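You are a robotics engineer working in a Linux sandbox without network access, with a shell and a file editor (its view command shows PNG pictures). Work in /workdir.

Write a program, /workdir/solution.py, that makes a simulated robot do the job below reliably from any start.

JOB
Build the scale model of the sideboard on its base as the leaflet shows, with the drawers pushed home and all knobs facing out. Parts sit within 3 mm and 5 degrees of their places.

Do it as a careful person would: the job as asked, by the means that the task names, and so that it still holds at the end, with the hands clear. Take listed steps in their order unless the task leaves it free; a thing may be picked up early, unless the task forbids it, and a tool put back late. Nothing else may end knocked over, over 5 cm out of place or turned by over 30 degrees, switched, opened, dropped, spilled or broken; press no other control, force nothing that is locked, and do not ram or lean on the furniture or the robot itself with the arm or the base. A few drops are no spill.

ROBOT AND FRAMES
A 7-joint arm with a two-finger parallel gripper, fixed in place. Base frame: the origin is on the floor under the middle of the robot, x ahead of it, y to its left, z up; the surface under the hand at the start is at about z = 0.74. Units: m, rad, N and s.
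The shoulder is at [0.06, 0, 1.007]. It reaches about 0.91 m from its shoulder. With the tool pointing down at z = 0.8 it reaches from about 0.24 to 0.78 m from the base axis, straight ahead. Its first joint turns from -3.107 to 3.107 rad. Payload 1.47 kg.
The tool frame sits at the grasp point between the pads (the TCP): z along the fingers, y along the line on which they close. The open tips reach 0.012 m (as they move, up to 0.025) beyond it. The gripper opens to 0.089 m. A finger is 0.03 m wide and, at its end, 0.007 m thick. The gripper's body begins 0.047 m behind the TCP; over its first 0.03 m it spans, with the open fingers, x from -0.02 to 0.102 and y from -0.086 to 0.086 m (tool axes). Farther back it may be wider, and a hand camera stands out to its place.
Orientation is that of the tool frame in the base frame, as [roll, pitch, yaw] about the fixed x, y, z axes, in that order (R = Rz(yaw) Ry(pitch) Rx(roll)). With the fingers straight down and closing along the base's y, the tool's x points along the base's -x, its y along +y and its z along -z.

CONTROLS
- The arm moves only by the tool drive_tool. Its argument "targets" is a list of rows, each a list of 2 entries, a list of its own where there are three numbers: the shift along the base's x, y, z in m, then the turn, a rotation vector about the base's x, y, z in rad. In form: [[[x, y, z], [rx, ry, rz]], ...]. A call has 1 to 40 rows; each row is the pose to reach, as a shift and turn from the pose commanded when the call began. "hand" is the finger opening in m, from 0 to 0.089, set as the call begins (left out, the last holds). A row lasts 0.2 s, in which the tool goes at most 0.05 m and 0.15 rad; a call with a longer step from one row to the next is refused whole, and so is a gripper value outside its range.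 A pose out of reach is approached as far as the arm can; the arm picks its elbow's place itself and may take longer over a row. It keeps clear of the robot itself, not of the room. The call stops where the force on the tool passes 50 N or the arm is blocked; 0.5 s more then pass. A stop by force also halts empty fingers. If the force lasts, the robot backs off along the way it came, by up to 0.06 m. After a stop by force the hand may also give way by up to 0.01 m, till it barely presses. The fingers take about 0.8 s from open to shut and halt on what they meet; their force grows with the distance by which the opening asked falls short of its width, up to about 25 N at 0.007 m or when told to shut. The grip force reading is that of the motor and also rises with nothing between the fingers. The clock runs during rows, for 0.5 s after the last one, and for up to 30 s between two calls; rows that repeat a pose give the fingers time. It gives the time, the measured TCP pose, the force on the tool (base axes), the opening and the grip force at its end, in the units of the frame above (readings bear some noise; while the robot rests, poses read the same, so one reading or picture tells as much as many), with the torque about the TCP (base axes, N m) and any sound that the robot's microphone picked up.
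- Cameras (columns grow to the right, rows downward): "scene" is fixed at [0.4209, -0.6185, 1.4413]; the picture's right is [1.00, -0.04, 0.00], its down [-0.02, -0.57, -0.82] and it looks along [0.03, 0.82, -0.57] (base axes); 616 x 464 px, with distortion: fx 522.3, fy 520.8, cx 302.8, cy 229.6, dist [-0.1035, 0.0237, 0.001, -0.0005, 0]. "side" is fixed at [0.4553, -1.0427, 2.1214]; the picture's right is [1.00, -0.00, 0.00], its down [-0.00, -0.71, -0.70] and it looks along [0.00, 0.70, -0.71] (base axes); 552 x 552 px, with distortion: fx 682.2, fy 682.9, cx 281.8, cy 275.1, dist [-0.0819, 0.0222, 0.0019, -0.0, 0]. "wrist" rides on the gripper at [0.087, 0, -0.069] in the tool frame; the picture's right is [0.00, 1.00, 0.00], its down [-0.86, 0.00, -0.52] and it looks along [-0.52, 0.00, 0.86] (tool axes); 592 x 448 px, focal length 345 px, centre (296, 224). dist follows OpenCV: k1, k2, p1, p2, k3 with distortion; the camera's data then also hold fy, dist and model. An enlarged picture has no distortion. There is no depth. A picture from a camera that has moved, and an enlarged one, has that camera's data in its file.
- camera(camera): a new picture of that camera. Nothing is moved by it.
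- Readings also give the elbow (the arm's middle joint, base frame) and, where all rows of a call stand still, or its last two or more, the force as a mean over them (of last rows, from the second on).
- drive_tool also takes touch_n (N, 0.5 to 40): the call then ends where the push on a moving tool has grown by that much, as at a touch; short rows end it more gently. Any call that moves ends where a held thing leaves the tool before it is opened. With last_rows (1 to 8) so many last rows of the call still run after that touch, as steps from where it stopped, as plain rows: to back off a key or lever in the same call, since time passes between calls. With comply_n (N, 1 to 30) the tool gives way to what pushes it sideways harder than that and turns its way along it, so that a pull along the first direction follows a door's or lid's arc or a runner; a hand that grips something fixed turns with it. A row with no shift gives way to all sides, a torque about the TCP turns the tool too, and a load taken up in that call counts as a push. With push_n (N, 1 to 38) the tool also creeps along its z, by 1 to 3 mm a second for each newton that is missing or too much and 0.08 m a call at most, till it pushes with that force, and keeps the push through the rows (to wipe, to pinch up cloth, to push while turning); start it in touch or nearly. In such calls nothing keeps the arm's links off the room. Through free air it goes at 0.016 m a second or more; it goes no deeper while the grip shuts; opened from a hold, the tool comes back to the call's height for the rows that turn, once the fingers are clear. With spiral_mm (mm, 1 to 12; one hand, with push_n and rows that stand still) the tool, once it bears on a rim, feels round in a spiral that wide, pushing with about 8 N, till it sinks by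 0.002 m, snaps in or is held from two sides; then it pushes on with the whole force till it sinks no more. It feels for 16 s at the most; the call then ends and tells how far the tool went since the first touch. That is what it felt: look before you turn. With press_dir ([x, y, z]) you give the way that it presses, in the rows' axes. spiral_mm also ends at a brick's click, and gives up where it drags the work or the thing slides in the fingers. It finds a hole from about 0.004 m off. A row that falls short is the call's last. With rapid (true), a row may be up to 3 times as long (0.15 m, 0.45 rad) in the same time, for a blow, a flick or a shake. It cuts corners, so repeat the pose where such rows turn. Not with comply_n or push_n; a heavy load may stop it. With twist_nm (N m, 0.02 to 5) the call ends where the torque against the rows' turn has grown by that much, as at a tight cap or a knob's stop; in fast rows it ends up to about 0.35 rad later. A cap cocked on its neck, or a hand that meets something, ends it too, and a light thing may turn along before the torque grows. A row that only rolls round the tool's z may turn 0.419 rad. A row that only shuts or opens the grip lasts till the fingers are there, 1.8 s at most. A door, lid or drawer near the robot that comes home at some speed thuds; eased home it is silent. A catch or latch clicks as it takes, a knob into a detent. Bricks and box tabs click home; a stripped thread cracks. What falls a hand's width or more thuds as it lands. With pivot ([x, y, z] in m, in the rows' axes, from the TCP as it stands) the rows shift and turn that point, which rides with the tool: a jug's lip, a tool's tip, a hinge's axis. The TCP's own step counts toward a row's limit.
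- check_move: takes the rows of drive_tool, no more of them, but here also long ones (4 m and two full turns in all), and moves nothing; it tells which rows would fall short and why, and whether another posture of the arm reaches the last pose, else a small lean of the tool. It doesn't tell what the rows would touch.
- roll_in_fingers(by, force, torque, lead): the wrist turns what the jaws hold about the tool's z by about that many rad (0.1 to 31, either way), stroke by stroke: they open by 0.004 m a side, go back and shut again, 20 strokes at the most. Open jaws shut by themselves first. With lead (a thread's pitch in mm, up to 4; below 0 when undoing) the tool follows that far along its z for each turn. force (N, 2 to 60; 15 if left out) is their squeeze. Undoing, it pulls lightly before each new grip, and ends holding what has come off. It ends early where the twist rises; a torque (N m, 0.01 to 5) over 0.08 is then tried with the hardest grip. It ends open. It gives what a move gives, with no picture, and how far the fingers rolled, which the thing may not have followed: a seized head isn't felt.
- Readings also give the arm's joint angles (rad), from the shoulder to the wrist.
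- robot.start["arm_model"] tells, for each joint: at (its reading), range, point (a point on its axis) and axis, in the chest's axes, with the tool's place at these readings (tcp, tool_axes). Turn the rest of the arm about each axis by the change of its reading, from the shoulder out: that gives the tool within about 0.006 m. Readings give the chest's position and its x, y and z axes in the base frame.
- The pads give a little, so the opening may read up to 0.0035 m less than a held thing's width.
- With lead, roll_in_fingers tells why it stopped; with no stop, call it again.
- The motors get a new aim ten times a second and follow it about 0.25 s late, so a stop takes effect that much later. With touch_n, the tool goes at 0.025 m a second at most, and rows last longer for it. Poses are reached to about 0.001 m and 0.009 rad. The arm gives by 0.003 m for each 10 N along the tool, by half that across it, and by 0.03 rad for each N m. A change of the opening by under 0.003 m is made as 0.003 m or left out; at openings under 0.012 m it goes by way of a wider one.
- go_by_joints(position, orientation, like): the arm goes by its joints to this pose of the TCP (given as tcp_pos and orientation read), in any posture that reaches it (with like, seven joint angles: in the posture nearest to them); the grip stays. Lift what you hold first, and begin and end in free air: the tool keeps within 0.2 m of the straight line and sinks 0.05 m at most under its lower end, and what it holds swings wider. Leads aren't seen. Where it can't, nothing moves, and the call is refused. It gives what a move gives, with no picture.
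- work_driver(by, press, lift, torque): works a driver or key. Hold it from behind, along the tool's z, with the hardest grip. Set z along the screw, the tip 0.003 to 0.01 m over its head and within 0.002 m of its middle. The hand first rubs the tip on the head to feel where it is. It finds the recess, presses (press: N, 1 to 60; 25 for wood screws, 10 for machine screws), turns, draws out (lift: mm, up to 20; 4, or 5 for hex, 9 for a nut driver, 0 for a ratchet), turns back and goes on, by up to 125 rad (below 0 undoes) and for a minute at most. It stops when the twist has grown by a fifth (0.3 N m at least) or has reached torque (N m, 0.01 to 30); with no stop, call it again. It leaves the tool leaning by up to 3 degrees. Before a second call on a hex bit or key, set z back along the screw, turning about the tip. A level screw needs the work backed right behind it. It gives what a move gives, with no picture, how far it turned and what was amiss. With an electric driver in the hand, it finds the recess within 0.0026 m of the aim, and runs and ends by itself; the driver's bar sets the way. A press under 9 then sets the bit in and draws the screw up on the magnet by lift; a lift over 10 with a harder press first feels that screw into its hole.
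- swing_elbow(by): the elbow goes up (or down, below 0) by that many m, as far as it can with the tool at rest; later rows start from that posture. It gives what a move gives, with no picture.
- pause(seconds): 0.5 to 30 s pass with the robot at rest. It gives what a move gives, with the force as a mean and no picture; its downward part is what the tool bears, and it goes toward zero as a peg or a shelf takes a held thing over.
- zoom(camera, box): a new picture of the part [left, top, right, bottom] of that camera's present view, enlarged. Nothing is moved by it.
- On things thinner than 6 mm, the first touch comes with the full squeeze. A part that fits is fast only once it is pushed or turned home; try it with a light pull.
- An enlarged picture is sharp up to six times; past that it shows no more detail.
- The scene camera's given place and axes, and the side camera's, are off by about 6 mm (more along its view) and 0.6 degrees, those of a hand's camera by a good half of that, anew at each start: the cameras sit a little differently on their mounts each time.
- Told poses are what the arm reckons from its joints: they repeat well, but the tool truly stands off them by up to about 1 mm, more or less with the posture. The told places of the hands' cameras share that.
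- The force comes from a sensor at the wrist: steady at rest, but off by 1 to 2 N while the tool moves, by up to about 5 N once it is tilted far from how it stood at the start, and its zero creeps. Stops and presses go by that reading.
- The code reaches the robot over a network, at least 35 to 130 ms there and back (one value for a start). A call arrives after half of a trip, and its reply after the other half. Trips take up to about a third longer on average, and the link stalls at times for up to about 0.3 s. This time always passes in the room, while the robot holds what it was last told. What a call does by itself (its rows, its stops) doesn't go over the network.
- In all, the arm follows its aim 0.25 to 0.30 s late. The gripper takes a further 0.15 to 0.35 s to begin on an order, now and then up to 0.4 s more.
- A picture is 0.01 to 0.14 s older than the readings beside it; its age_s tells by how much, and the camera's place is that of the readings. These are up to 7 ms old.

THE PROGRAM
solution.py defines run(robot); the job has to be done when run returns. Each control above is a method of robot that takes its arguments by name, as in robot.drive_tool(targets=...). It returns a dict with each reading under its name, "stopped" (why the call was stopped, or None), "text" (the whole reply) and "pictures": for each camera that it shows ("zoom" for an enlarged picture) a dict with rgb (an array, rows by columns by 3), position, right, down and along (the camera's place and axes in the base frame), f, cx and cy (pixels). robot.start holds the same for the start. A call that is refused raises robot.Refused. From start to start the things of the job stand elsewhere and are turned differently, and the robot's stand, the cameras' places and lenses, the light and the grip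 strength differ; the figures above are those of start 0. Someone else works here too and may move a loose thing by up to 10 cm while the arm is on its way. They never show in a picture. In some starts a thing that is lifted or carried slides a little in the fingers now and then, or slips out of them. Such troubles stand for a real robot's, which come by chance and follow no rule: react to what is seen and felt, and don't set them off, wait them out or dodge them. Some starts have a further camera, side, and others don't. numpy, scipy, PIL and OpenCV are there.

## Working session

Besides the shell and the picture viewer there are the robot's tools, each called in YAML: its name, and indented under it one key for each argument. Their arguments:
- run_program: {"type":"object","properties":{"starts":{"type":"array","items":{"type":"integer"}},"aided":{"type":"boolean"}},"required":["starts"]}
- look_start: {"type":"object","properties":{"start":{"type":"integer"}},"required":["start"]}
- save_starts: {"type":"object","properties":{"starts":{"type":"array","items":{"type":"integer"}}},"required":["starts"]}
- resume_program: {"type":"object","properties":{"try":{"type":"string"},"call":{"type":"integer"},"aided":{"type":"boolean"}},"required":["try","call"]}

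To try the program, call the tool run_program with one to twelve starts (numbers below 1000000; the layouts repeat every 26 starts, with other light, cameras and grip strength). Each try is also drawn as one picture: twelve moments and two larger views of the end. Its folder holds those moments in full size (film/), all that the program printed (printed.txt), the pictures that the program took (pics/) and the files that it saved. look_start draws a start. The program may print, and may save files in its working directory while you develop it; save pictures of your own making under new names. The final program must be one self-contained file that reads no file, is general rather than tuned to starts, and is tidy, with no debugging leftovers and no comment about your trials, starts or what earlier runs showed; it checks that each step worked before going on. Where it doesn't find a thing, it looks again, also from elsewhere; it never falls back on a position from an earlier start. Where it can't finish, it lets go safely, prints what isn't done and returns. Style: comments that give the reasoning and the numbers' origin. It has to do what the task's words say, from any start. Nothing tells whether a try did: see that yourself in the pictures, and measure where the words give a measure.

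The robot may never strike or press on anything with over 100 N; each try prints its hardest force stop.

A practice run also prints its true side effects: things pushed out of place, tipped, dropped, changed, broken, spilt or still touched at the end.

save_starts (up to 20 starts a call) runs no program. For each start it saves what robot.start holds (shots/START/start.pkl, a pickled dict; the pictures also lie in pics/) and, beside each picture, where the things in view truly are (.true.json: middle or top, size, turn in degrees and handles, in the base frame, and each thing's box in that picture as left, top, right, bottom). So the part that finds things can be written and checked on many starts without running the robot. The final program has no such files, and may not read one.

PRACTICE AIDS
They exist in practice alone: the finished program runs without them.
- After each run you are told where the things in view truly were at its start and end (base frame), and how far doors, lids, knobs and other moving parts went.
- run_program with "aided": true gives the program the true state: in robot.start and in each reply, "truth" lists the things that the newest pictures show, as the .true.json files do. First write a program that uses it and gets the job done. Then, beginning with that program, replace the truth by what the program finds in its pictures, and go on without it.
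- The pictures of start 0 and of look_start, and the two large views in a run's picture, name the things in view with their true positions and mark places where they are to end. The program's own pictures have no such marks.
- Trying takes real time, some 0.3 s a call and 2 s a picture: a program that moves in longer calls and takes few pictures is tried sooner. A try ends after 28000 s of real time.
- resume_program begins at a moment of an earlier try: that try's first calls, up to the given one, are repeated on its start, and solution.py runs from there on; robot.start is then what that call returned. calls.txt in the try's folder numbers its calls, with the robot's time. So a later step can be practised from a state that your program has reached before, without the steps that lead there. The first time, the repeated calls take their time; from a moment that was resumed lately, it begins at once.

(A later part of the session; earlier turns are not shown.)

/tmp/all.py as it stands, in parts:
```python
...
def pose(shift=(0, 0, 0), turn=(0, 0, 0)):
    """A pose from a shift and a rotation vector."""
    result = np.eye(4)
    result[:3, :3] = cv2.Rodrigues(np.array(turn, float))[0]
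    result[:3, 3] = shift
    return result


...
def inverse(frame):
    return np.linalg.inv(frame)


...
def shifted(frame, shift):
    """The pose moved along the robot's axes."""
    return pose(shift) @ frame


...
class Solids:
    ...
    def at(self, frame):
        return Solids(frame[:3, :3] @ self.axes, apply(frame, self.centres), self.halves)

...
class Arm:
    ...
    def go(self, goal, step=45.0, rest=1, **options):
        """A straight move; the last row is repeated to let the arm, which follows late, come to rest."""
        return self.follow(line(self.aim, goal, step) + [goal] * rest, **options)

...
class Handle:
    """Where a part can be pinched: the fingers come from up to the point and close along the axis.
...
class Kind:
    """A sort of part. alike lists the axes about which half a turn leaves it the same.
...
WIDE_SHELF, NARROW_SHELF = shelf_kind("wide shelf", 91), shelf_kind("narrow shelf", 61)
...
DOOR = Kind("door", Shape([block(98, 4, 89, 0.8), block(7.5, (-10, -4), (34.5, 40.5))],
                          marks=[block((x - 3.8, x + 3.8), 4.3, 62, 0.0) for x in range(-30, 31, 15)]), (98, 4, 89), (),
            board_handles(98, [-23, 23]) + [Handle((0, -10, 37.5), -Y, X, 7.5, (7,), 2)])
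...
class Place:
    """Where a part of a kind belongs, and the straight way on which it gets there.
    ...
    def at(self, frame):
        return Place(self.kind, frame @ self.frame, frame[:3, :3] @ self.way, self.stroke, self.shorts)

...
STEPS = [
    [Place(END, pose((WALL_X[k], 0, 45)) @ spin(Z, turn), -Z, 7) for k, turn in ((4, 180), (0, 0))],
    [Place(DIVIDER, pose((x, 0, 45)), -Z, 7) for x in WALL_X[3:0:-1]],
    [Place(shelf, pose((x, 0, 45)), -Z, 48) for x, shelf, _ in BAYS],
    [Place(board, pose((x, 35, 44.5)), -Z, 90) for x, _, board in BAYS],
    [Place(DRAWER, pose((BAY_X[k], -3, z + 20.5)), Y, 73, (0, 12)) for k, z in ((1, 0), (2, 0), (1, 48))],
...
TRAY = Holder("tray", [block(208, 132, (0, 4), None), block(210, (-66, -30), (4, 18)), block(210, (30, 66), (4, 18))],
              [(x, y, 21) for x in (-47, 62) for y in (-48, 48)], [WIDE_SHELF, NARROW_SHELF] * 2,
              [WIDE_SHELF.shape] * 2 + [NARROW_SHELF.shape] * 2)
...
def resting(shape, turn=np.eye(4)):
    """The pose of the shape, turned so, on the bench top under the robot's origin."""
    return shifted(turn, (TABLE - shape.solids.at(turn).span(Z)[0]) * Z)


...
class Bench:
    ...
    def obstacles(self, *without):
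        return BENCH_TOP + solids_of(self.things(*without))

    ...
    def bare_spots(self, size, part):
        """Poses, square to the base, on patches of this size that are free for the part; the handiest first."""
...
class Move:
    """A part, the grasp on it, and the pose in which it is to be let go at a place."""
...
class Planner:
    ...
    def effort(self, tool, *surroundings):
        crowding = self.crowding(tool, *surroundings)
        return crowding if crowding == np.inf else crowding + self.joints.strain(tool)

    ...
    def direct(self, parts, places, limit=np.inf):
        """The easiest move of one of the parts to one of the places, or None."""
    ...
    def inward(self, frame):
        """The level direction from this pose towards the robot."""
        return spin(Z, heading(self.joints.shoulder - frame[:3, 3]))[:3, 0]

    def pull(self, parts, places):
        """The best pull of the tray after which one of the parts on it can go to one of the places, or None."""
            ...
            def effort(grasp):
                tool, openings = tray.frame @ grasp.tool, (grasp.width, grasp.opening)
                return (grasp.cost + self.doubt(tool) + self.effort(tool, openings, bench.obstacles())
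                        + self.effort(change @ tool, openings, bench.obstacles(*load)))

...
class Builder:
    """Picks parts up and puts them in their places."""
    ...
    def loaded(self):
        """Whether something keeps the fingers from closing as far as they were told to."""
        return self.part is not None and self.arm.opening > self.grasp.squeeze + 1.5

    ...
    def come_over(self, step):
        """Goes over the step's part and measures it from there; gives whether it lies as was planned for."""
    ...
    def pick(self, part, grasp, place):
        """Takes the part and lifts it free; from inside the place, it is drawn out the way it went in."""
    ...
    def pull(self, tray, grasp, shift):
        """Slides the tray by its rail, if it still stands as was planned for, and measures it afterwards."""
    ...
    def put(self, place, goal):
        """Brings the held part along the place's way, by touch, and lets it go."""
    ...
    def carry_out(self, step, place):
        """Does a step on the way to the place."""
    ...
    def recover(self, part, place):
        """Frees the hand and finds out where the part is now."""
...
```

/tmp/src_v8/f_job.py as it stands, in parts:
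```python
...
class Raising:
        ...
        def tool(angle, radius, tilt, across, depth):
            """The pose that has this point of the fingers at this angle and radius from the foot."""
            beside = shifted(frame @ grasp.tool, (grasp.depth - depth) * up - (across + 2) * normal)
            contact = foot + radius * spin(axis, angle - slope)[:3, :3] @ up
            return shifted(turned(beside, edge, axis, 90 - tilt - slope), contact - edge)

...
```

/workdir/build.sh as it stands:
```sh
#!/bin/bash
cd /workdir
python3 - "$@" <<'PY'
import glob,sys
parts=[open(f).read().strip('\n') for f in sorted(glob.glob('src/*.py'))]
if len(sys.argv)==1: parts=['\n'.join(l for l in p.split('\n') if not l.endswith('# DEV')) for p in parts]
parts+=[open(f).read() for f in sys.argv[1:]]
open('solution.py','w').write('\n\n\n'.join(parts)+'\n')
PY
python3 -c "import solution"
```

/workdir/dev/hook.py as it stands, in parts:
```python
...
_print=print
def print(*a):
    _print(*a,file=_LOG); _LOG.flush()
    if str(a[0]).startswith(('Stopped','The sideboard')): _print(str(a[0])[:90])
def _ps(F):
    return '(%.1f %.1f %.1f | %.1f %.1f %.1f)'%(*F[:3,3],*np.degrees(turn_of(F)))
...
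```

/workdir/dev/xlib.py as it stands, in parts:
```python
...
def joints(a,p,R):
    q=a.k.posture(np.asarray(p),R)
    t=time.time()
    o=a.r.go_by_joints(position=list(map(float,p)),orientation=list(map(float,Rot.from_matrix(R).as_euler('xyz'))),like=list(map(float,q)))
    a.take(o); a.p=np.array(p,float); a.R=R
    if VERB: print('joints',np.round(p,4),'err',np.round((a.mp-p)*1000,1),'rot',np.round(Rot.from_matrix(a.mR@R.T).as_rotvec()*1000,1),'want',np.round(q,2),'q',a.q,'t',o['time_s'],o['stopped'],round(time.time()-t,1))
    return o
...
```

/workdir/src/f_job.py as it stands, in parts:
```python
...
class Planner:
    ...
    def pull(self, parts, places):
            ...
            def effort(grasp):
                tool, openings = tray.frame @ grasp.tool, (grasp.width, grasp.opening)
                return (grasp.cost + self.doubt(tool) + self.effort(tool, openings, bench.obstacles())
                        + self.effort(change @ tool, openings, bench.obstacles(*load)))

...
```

```bash
cd /workdir && cat > /tmp/e.py <<'EOF'
from dev.ed import *
sub(F,'tool, openings = tray.frame @ grasp.tool, (grasp.width, grasp.opening)','tool, openings = tray.frame @ grasp.tool, (grasp.opening,)')
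EOF
PYTHONPATH=. python3 /tmp/e.py; dev/py -m dev.t_shelf3 plain | grep -v "^L.* place w56 r. p[0-9]* d1. c... (0s)XX" | head -3; dev/py -m dev.t_shelf3 s 6 9 21 24 36 40 42
cat > dev/exp5.py <<'EOF'
# ---- dev: shelves experiment: pull the tray, then cycle grasps
def _exp(b):
    arm,bench,P=b.arm,b.bench,b.planner; far=Place(DOOR,pose((0,0,0)),-Z,10); ims=[]
    def say(*a): _print(*a); print('SAY',*a)
    tray=next(h for h in bench.holders if h.kind is TRAY)
    rad=lambda p:np.linalg.norm((p.frame[:3,3]-arm.joints.shoulder)[:2])
    def cycle(part,roll,pitch,width,depth,n):
        res=''
        for _ in range(n):
            obs=bench.obstacles(part)
            def ok(g):
                r=np.degrees(np.arcsin(abs(g.tool[2,1]))); p=np.degrees(np.arcsin(abs(g.tool[2,0])))
                return g.width==width and abs(r-roll*np.cos(np.radians(pitch)))<0.8 and abs(p-pitch)<2 and abs(g.point[0])<1 and abs(g.depth-depth)<3.9
            gs=[g for g in _GR[part.kind] if ok(g)]
            ef=[P.effort(part.frame@g.tool,(g.width,g.opening),obs) for g in gs]
            if not gs or min(ef)==np.inf: res+='-'; break
            g=gs[int(np.argmin(ef))]
            try:
                b.come_over(Move(part,g,far,None,0)); b.pick(part,g,far); at=arm.aim
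                arm.go(shifted(at,40*P.inward(at)+25*Z)); arm.go(at)
                b.put(b.origin,b.origin.frame); res+='o'
            except Trouble as t:
                res+='X'; say('   trouble',t); b.recover(part,None if 0 else far if not b.loaded() else None)
                say('   now',_ps(inverse(tray.frame)@part.frame))
                if abs(part.frame[2,2])<0.995 or abs(part.frame[2,3]-761)>2: return res
        return res
    _GR={}
    for kind in (WIDE_SHELF,NARROW_SHELF):
        hs=[Handle((0,0,3),Z,Y,56,(d,),0,{-r,r}) for r,d in ((7,9),(10,8))]
        _GR[kind]=kind.grasps+Kind('x',kind.shape,kind.size,(X,Y,Z),hs).grasps
    wide=sorted((p for p in bench.parts if p.kind is WIDE_SHELF),key=rad); narrow=sorted((p for p in bench.parts if p.kind is NARROW_SHELF),key=rad)
    for part,args in ((narrow[1],(0,30,61,4.7,3)),(narrow[0],(7,0,56,12.4,3)),(wide[0],(4,45,56,12,3)),(wide[0],(7,18,56,12.4,3)),(wide[1],(10,18,56,12.9,3))):
        say(part.kind.name,args,cycle(part,*args))
    # move the near wide shelf out of the way, then pull
    place=Place(WIDE_SHELF,next(iter(bench.bare_spots((110,110),wide[0])))@resting(WIDE_SHELF.shape),-Z,8,(0,5),bare=True)
    s=P.direct([wide[0]],[place]); b.come_over(s); b.carry_out(s,far)
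    place=STEPS[2][0].at(bench.base.frame); s=P.pull([wide[1]],[place])
    say('pull',s and s.shift.round())
    if s:
        before=tray.frame; b.pull(s.tray,s.grasp,s.shift); say('moved',_ps(tray.frame@inverse(before)),(tray.frame-before)[:3,3].round(1))
        f=wide[1].frame; s=P.direct([wide[1]],[place]); b.come_over(s); say('shelf off by',_ps(inverse(f)@wide[1].frame))
        say('after pull',cycle(wide[1],4,18,56,12,2),cycle(wide[1],4,8,56,12,2))
Builder.build=_exp
EOF
./build.sh dev/hook.py dev/exp5.py
```

```text
L17 w: PULL 38 | place w56 r4 p8 d12 c1.6 (2s)
L17 n: stage w61 r0 p18 d5 c4.9 | place w56 r0 p0 d10 c0.0 (0s)
L19 w: place w56 r0 p30 d10 c2.5 (0s)
6 L24 w (-26,23,18) yaw -1 tilt 24: NONE (3s)
9 L1 w (-44,45,21) yaw 4 tilt -0: PULL 38 | place w56 r4 p18 d12 c1.9 (2s)
21 L1 w (-29,55,21) yaw 10 tilt -0: NONE (4s)
24 L17 w (-43,43,21) yaw -1 tilt -0: PULL 38 | place w56 r4 p0 d12 c1.2 (2s)
36 L17 w (-50,73,17) yaw -1 tilt -31: drag 161 z3 | drag 120 z3 | place w56 r0 p8 d5 c2.3 (11s)
40 L22 w (-60,77,16) yaw 5 tilt -25: NONE (4s)
42 L24 w (-59,-27,20) yaw 6 tilt -24: NONE (2s)
4 of 7
```

run_program:
  starts: [1005,1011,1015,43,1031]

```text
start 1005: the program ran to its end; ended at 802 s after 529 calls; force stops 0; side effects: none; picture: runs/061_start1005/film.png
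truly, at the start (base frame, m): model end middle [0.028, 0.549, 0.8], turned -56.0 degrees; model divider middle [0.003, 0.587, 0.8], turned -56.0 degrees; model divider middle [0.054, 0.511, 0.8], turned -56.0 degrees; model divider middle [0.106, 0.434, 0.8], turned -56.0 degrees; model end middle [0.08, 0.472, 0.8], turned 124.0 degrees; wide model shelf middle [0.201, 0.667, 0.761], turned -26.0 degrees; wide model backboard middle [0.619, 0.095, 0.793], turned -58.0 degrees; narrow model shelf middle [0.298, 0.618, 0.761], turned -26.0 degrees; narrow model backboard middle [0.555, 0.054, 0.793], turned -58.0 degrees; narrow model shelf middle [0.341, 0.704, 0.761], turned -26.0 degrees; narrow model backboard middle [0.587, 0.074, 0.793], turned -58.0 degrees; wide model shelf middle [0.243, 0.753, 0.761], turned -26.0 degrees; wide model backboard middle [0.651, 0.115, 0.793], turned -58.0 degrees; model drawer middle [0.694, -0.09, 0.76], turned -66.0 degrees; model drawer middle [0.747, 0.162, 0.76], turned 36.0 degrees; model drawer middle [0.839, 0.059, 0.76], turned 55.0 degrees
truly, at the end (base frame, m): model end middle [0.028, 0.549, 0.8], turned -56.0 degrees; model divider middle [0.003, 0.587, 0.8], turned -56.0 degrees; model divider middle [0.054, 0.511, 0.8], turned -56.0 degrees; model divider middle [0.106, 0.434, 0.8], turned -56.0 degrees; model end middle [0.08, 0.472, 0.8], turned 124.0 degrees; wide model shelf middle [0.201, 0.674, 0.761], turned -27.0 degrees; wide model backboard middle [0.619, 0.095, 0.793], turned -58.0 degrees; narrow model shelf middle [0.301, 0.622, 0.761], turned -25.0 degrees; narrow model backboard middle [0.555, 0.054, 0.793], turned -58.0 degrees; narrow model shelf middle [0.339, 0.701, 0.761], turned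 -26.0 degrees; narrow model backboard middle [0.587, 0.074, 0.793], turned -58.0 degrees; wide model shelf middle [0.244, 0.754, 0.761], turned -26.0 degrees; wide model backboard middle [0.651, 0.115, 0.793], turned -58.0 degrees; model drawer middle [0.694, -0.09, 0.76], turned -66.0 degrees; model drawer middle [0.747, 0.162, 0.76], turned 36.0 degrees; model drawer middle [0.839, 0.059, 0.76], turned 55.0 degrees
   trouble the narrow shelf has slid too far in the fingers
   now (62.0 46.3 20.7 | -0.1 0.1 -0.5)
   trouble the narrow shelf has slid too far in the fingers
   now (62.2 44.4 20.7 | -0.1 0.1 -0.2)
   trouble the narrow shelf has slid too far in the fingers
   now (61.8 42.5 20.6 | 0.0 0.1 -0.1)
narrow shelf (0, 30, 61, 4.7, 3) XXX
narrow shelf (7, 0, 56, 12.4, 3) ooo
wide shelf (4, 45, 56, 12, 3) ooo
wide shelf (7, 18, 56, 12.4, 3) ooo
   trouble the wide shelf does not sit in the hand as it should
   now (-46.8 47.8 21.1 | 0.3 0.2 -0.1)
   trouble the wide shelf does not sit in the hand as it should
   now (-46.7 47.7 21.2 | 0.3 0.1 -0.0)
wide shelf (10, 18, 56, 12.9, 3) XXo
Stopped: the wide shelf has slid too far in the fingers. Not in place: end, end, divider, 
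end t=802 cpu=141

start 1011: the program ran to its end; ended at 649 s after 467 calls; force stops 0; side effects: none; picture: runs/061_start1011/film.png
truly, at the start (base frame, m): model end middle [0.066, 0.609, 0.8], turned -39.0 degrees; model divider middle [0.031, 0.638, 0.8], turned -39.0 degrees; model divider middle [0.102, 0.58, 0.8], turned -39.0 degrees; model divider middle [0.174, 0.523, 0.8], turned -39.0 degrees; model end middle [0.139, 0.551, 0.8], turned 141.0 degrees; wide model shelf middle [0.182, 0.726, 0.761], turned -51.0 degrees; wide model backboard middle [0.649, 0.261, 0.793], turned -45.0 degrees; narrow model shelf middle [0.251, 0.641, 0.761], turned -51.0 degrees; narrow model backboard middle [0.596, 0.207, 0.793], turned -45.0 degrees; narrow model shelf middle [0.325, 0.701, 0.761], turned -51.0 degrees; narrow model backboard middle [0.622, 0.234, 0.793], turned -45.0 degrees; wide model shelf middle [0.257, 0.786, 0.761], turned -51.0 degrees; wide model backboard middle [0.676, 0.288, 0.793], turned -45.0 degrees; model drawer middle [0.694, 0.079, 0.76], turned -49.0 degrees; model drawer middle [0.744, 0.172, 0.76], turned 47.0 degrees; model drawer middle [0.777, 0.317, 0.76], turned 72.0 degrees
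truly, at the end (base frame, m): model end middle [0.066, 0.609, 0.8], turned -39.0 degrees; model divider middle [0.031, 0.638, 0.8], turned -39.0 degrees; model divider middle [0.102, 0.58, 0.8], turned -39.0 degrees; model divider middle [0.174, 0.523, 0.8], turned -39.0 degrees; model end middle [0.139, 0.551, 0.8], turned 141.0 degrees; wide model shelf middle [0.697, -0.053, 0.743], turned -45.0 degrees; wide model backboard middle [0.649, 0.261, 0.793], turned -45.0 degrees; narrow model shelf middle [0.248, 0.61, 0.761], turned -49.0 degrees; narrow model backboard middle [0.596, 0.207, 0.793], turned -45.0 degrees; narrow model shelf middle [0.32, 0.672, 0.761], turned -51.0 degrees; narrow model backboard middle [0.622, 0.234, 0.793], turned -45.0 degrees; wide model shelf middle [0.247, 0.753, 0.761], turned -52.0 degrees; wide model backboard middle [0.676, 0.288, 0.793], turned -45.0 degrees; model drawer middle [0.694, 0.079, 0.76], turned -49.0 degrees; model drawer middle [0.744, 0.172, 0.76], turned 47.0 degrees; model drawer middle [0.777, 0.317, 0.76], turned 72.0 degrees
narrow shelf (0, 30, 61, 4.7, 3) ooo
narrow shelf (7, 0, 56, 12.4, 3) ooo
wide shelf (4, 45, 56, 12, 3) ooo
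wide shelf (7, 18, 56, 12.4, 3) ooo
wide shelf (10, 18, 56, 12.9, 3) -
pull [ -9. -37.   0.]
moved (0.3 -37.2 0.4 | -0.0 0.0 0.7) [ -8.6 -33.9   0.2]
shelf off by (0.7 -0.5 0.3 | 0.1 -0.1 -0.1)
   trouble the wide shelf has slid too far in the fingers
   now (-48.1 47.7 20.8 | 0.3 0.1 -1.0)
after pull oX -
The sideboard is built.
end t=649 cpu=88

start 1015: the program ran to its end; ended at 717 s after 459 calls; force stops 0; side effects: none; picture: runs/061_start1015/film.png
truly, at the start (base frame, m): model end middle [0.015, 0.581, 0.8], turned -41.0 degrees; model divider middle [-0.02, 0.611, 0.8], turned -41.0 degrees; model divider middle [0.05, 0.55, 0.8], turned -41.0 degrees; model divider middle [0.119, 0.49, 0.8], turned -41.0 degrees; model end middle [0.085, 0.52, 0.8], turned 139.0 degrees; wide model shelf middle [0.156, 0.706, 0.761], turned -39.0 degrees; wide model backboard middle [0.637, 0.251, 0.793], turned -37.0 degrees; narrow model shelf middle [0.241, 0.638, 0.761], turned -39.0 degrees; narrow model backboard middle [0.591, 0.19, 0.793], turned -37.0 degrees; narrow model shelf middle [0.301, 0.713, 0.761], turned -39.0 degrees; narrow model backboard middle [0.614, 0.22, 0.793], turned -37.0 degrees; wide model shelf middle [0.216, 0.781, 0.761], turned -39.0 degrees; wide model backboard middle [0.659, 0.281, 0.793], turned -37.0 degrees; model drawer middle [0.684, 0.084, 0.76], turned 51.0 degrees; model drawer middle [0.74, 0.34, 0.76], turned -37.0 degrees; model drawer middle [0.844, 0.137, 0.76], turned -44.0 degrees
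truly, at the end (base frame, m): model end middle [0.015, 0.581, 0.8], turned -41.0 degrees; model divider middle [-0.02, 0.611, 0.8], turned -41.0 degrees; model divider middle [0.05, 0.55, 0.8], turned -41.0 degrees; model divider middle [0.119, 0.49, 0.8], turned -41.0 degrees; model end middle [0.085, 0.52, 0.8], turned 139.0 degrees; wide model shelf middle [0.582, -0.01, 0.743], turned -45.0 degrees; wide model backboard middle [0.637, 0.251, 0.793], turned -37.0 degrees; narrow model shelf middle [0.236, 0.6, 0.761], turned -37.0 degrees; narrow model backboard middle [0.591, 0.19, 0.793], turned -37.0 degrees; narrow model shelf middle [0.292, 0.672, 0.761], turned -37.0 degrees; narrow model backboard middle [0.614, 0.22, 0.793], turned -37.0 degrees; wide model shelf middle [0.199, 0.709, 0.757], turned -32.0 degrees; wide model backboard middle [0.659, 0.281, 0.793], turned -37.0 degrees; model drawer middle [0.684, 0.084, 0.76], turned 51.0 degrees; model drawer middle [0.74, 0.34, 0.76], turned -37.0 degrees; model drawer middle [0.844, 0.137, 0.76], turned -44.0 degrees
   trouble the narrow shelf has slid too far in the fingers
   now (61.9 46.5 20.8 | 1.6 -179.9 -0.2)
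   trouble the narrow shelf does not sit in the hand as it should
   now (64.3 43.3 20.9 | -1.2 180.0 0.3)
narrow shelf (0, 30, 61, 4.7, 3) oXX
narrow shelf (7, 0, 56, 12.4, 3) ooo
wide shelf (4, 45, 56, 12, 3) ooo
wide shelf (7, 18, 56, 12.4, 3) ooo
wide shelf (10, 18, 56, 12.9, 3) -
pull [ -7. -43.   0.]
moved (-1.0 -44.1 0.2 | -0.0 -0.0 0.4) [ -6.8 -42.1  -0. ]
shelf off by (0.4 -1.0 0.0 | -0.0 0.2 -0.1)
   trouble the part slipped out of the fingers
   now (-32.7 16.1 17.1 | -8.9 177.5 23.8)
after pull X -
The sideboard is built.
end t=717 cpu=148

start 43: the program ran to its end; ended at 1054 s after 678 calls; force stops 0; side effects: none; picture: runs/061_start43/film.png
truly, at the start (base frame, m): model end middle [0.028, 0.549, 0.8], turned -56.0 degrees; model divider middle [0.003, 0.587, 0.8], turned -56.0 degrees; model divider middle [0.054, 0.511, 0.8], turned -56.0 degrees; model divider middle [0.106, 0.434, 0.8], turned -56.0 degrees; model end middle [0.08, 0.472, 0.8], turned 124.0 degrees; wide model shelf middle [0.201, 0.667, 0.761], turned -26.0 degrees; wide model backboard middle [0.619, 0.095, 0.793], turned -58.0 degrees; narrow model shelf middle [0.298, 0.618, 0.761], turned -26.0 degrees; narrow model backboard middle [0.555, 0.054, 0.793], turned -58.0 degrees; narrow model shelf middle [0.341, 0.704, 0.761], turned -26.0 degrees; narrow model backboard middle [0.587, 0.074, 0.793], turned -58.0 degrees; wide model shelf middle [0.243, 0.753, 0.761], turned -26.0 degrees; wide model backboard middle [0.651, 0.115, 0.793], turned -58.0 degrees; model drawer middle [0.694, -0.09, 0.76], turned -66.0 degrees; model drawer middle [0.747, 0.162, 0.76], turned 36.0 degrees; model drawer middle [0.839, 0.059, 0.76], turned 55.0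 degrees
truly, at the end (base frame, m): model end middle [0.028, 0.549, 0.8], turned -56.0 degrees; model divider middle [0.003, 0.587, 0.8], turned -56.0 degrees; model divider middle [0.054, 0.511, 0.8], turned -56.0 degrees; model divider middle [0.106, 0.434, 0.8], turned -56.0 degrees; model end middle [0.08, 0.472, 0.8], turned 124.0 degrees; wide model shelf middle [0.216, 0.498, 0.743], turned -45.0 degrees; wide model backboard middle [0.619, 0.095, 0.793], turned -58.0 degrees; narrow model shelf middle [0.287, 0.584, 0.761], turned -27.0 degrees; narrow model backboard middle [0.555, 0.054, 0.793], turned -58.0 degrees; narrow model shelf middle [0.328, 0.666, 0.761], turned -26.0 degrees; narrow model backboard middle [0.587, 0.074, 0.793], turned -58.0 degrees; wide model shelf middle [0.233, 0.722, 0.761], turned -35.0 degrees; wide model backboard middle [0.651, 0.115, 0.793], turned -58.0 degrees; model drawer middle [0.694, -0.09, 0.76], turned -66.0 degrees; model drawer middle [0.747, 0.162, 0.76], turned 36.0 degrees; model drawer middle [0.839, 0.059, 0.76], turned 55.0 degrees
   trouble the narrow shelf has slid too far in the fingers
   now (61.8 47.0 20.8 | 0.0 -0.1 0.3)
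   trouble the narrow shelf has slid too far in the fingers
   now (62.1 47.2 20.7 | 0.1 -0.0 0.4)
   trouble the narrow shelf has slid too far in the fingers
   now (60.3 45.6 20.6 | 0.1 -0.0 0.8)
narrow shelf (0, 30, 61, 4.7, 3) XXX
narrow shelf (7, 0, 56, 12.4, 3) ooo
wide shelf (4, 45, 56, 12, 3) ooo
wide shelf (7, 18, 56, 12.4, 3) ooo
   trouble the wide shelf has slid too far in the fingers
   now (-44.4 48.7 20.7 | -0.2 0.0 -4.0)
   trouble the wide shelf has slid too far in the fingers
   now (-46.4 47.8 20.6 | -0.2 0.0 -7.7)
wide shelf (10, 18, 56, 12.9, 3) XoX
pull [-12. -39.   0.]
moved (-9.7 -39.7 -0.1 | -0.0 0.0 0.2) [-12.1 -38.6  -0.3]
shelf off by (0.7 0.3 0.0 | 0.0 -0.0 -0.1)
   trouble the wide shelf has slid too far in the fingers
   now (-49.4 52.3 20.8 | -0.1 -0.0 -8.3)
after pull oo oX
The sideboard is built.
end t=1054 cpu=225

start 1031: the program ran to its end; ended at 936 s after 606 calls; force stops 0; side effects: none; picture: runs/061_start1031/film.png
truly, at the start (base frame, m): model end middle [0.028, 0.549, 0.8], turned -56.0 degrees; model divider middle [0.003, 0.587, 0.8], turned -56.0 degrees; model divider middle [0.054, 0.511, 0.8], turned -56.0 degrees; model divider middle [0.106, 0.434, 0.8], turned -56.0 degrees; model end middle [0.08, 0.472, 0.8], turned 124.0 degrees; wide model shelf middle [0.201, 0.667, 0.761], turned -26.0 degrees; wide model backboard middle [0.619, 0.095, 0.793], turned -58.0 degrees; narrow model shelf middle [0.298, 0.618, 0.761], turned -26.0 degrees; narrow model backboard middle [0.555, 0.054, 0.793], turned -58.0 degrees; narrow model shelf middle [0.341, 0.704, 0.761], turned -26.0 degrees; narrow model backboard middle [0.587, 0.074, 0.793], turned -58.0 degrees; wide model shelf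 middle [0.243, 0.753, 0.761], turned -26.0 degrees; wide model backboard middle [0.651, 0.115, 0.793], turned -58.0 degrees; model drawer middle [0.694, -0.09, 0.76], turned -66.0 degrees; model drawer middle [0.747, 0.162, 0.76], turned 36.0 degrees; model drawer middle [0.839, 0.059, 0.76], turned 55.0 degrees
truly, at the end (base frame, m): model end middle [0.028, 0.549, 0.8], turned -56.0 degrees; model divider middle [0.003, 0.587, 0.8], turned -56.0 degrees; model divider middle [0.054, 0.511, 0.8], turned -56.0 degrees; model divider middle [0.106, 0.434, 0.8], turned -56.0 degrees; model end middle [0.08, 0.472, 0.8], turned 124.0 degrees; wide model shelf middle [0.204, 0.673, 0.761], turned -25.0 degrees; wide model backboard middle [0.619, 0.095, 0.793], turned -58.0 degrees; narrow model shelf middle [0.297, 0.622, 0.761], turned -25.0 degrees; narrow model backboard middle [0.555, 0.054, 0.793], turned -58.0 degrees; narrow model shelf middle [0.341, 0.703, 0.761], turned -26.0 degrees; narrow model backboard middle [0.587, 0.074, 0.793], turned -58.0 degrees; wide model shelf middle [0.243, 0.753, 0.761], turned -29.0 degrees; wide model backboard middle [0.651, 0.115, 0.793], turned -58.0 degrees; model drawer middle [0.694, -0.09, 0.76], turned -66.0 degrees; model drawer middle [0.747, 0.162, 0.76], turned 36.0 degrees; model drawer middle [0.839, 0.059, 0.76], turned 55.0 degrees
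   trouble the narrow shelf has slid too far in the fingers
   now (63.0 46.9 20.9 | -0.0 -0.2 0.1)
   trouble the narrow shelf has slid too far in the fingers
   now (63.4 44.5 20.8 | -0.0 -0.1 -0.0)
narrow shelf (0, 30, 61, 4.7, 3) oXX
narrow shelf (7, 0, 56, 12.4, 3) ooo
wide shelf (4, 45, 56, 12, 3) ooo
   trouble the part slipped out of the fingers
   now (-45.4 -42.8 21.0 | 0.1 0.2 -179.2)
wide shelf (7, 18, 56, 12.4, 3) Xoo
   trouble the wide shelf has slid too far in the fingers
   now (-45.2 47.3 21.1 | 0.1 0.1 -3.9)
wide shelf (10, 18, 56, 12.9, 3) Xoo
Stopped: the wide shelf has slid too far in the fingers. Not in place: end, end, divider, 
end t=936 cpu=169
```

```bash
cd /workdir; ls; ls src dev; wc -l src/*.py; diff -rq src /tmp/src_v13; ls runs | tail -20
```

```text
build.sh
dev
log.txt
mont.py
pics
runs
shots
solution.py
src
start0
v
dev:
X0.npy
abort.py
aside.py
b.sh
big.py
brief.sh
c.sh
cal1.py
cal2.py
cal3.py
calls.py
cases.txt
cfg.py
cfg_exp3.py
dbg.py
drop.py
dropview.py
e1.py
ed.py
exp.py
exp2.py
exp3.py
exp4.py
exp5.py
found.pkl
hook.py
lay.py
lib.py
m.py
map.py
mapdrop.py
mkresume.py
names.py
obs.pkl
py
rec.py
rect.py
resume.py
seedrop.py
show.py
slips.py
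state.py
state_blob.py
survey_collect.py
t1.py
t10.py
t11.py
t12.py
t13.py
t14.py
t15.py
t16.py
t17.py
t18.py
t2.py
t3.py
t4.py
t5.py
t6.py
t7.py
t8.py
t9.py
t_base.py
t_bias.py
t_bias2.py
t_bias3.py
t_body.py
t_case.py
t_elbow.py
t_far.py
t_far2.py
t_find.py
t_find2.py
t_knob.py
t_ledge.py
t_list.py
t_map3.py
t_mom.py
t_plan.py
t_plan2.py
t_plan3.py
t_plan4.py
t_plank.py
t_reach.py
t_review.py
t_review2.py
t_shelf.py
t_shelf2.py
t_shelf3.py
t_stat.py
t_stock.py
t_stock2.py
t_stock3.py
t_top.py
t_track.py
t_track2.py
t_track3.py
t_way.py
why.py
x_hand.py
xlib.py

src:
a_geom.py
b_vision.py
c_arm.py
d_kit.py
e_bench.py
f_job.py
   266 src/a_geom.py
   390 src/b_vision.py
   299 src/c_arm.py
   256 src/d_kit.py
   420 src/e_bench.py
   837 src/f_job.py
  2468 total
Files src/d_kit.py and /tmp/src_v13/d_kit.py differ
Files src/e_bench.py and /tmp/src_v13/e_bench.py differ
Files src/f_job.py and /tmp/src_v13/f_job.py differ
059_start310
059_start313
059_start316
060_start1002
060_start1005
060_start1008
060_start1011
060_start1015
060_start1016
060_start1018
060_start1019
060_start1021
060_start1022
060_start1024
060_start1025
061_start1005
061_start1011
061_start1015
061_start1031
061_start43
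```

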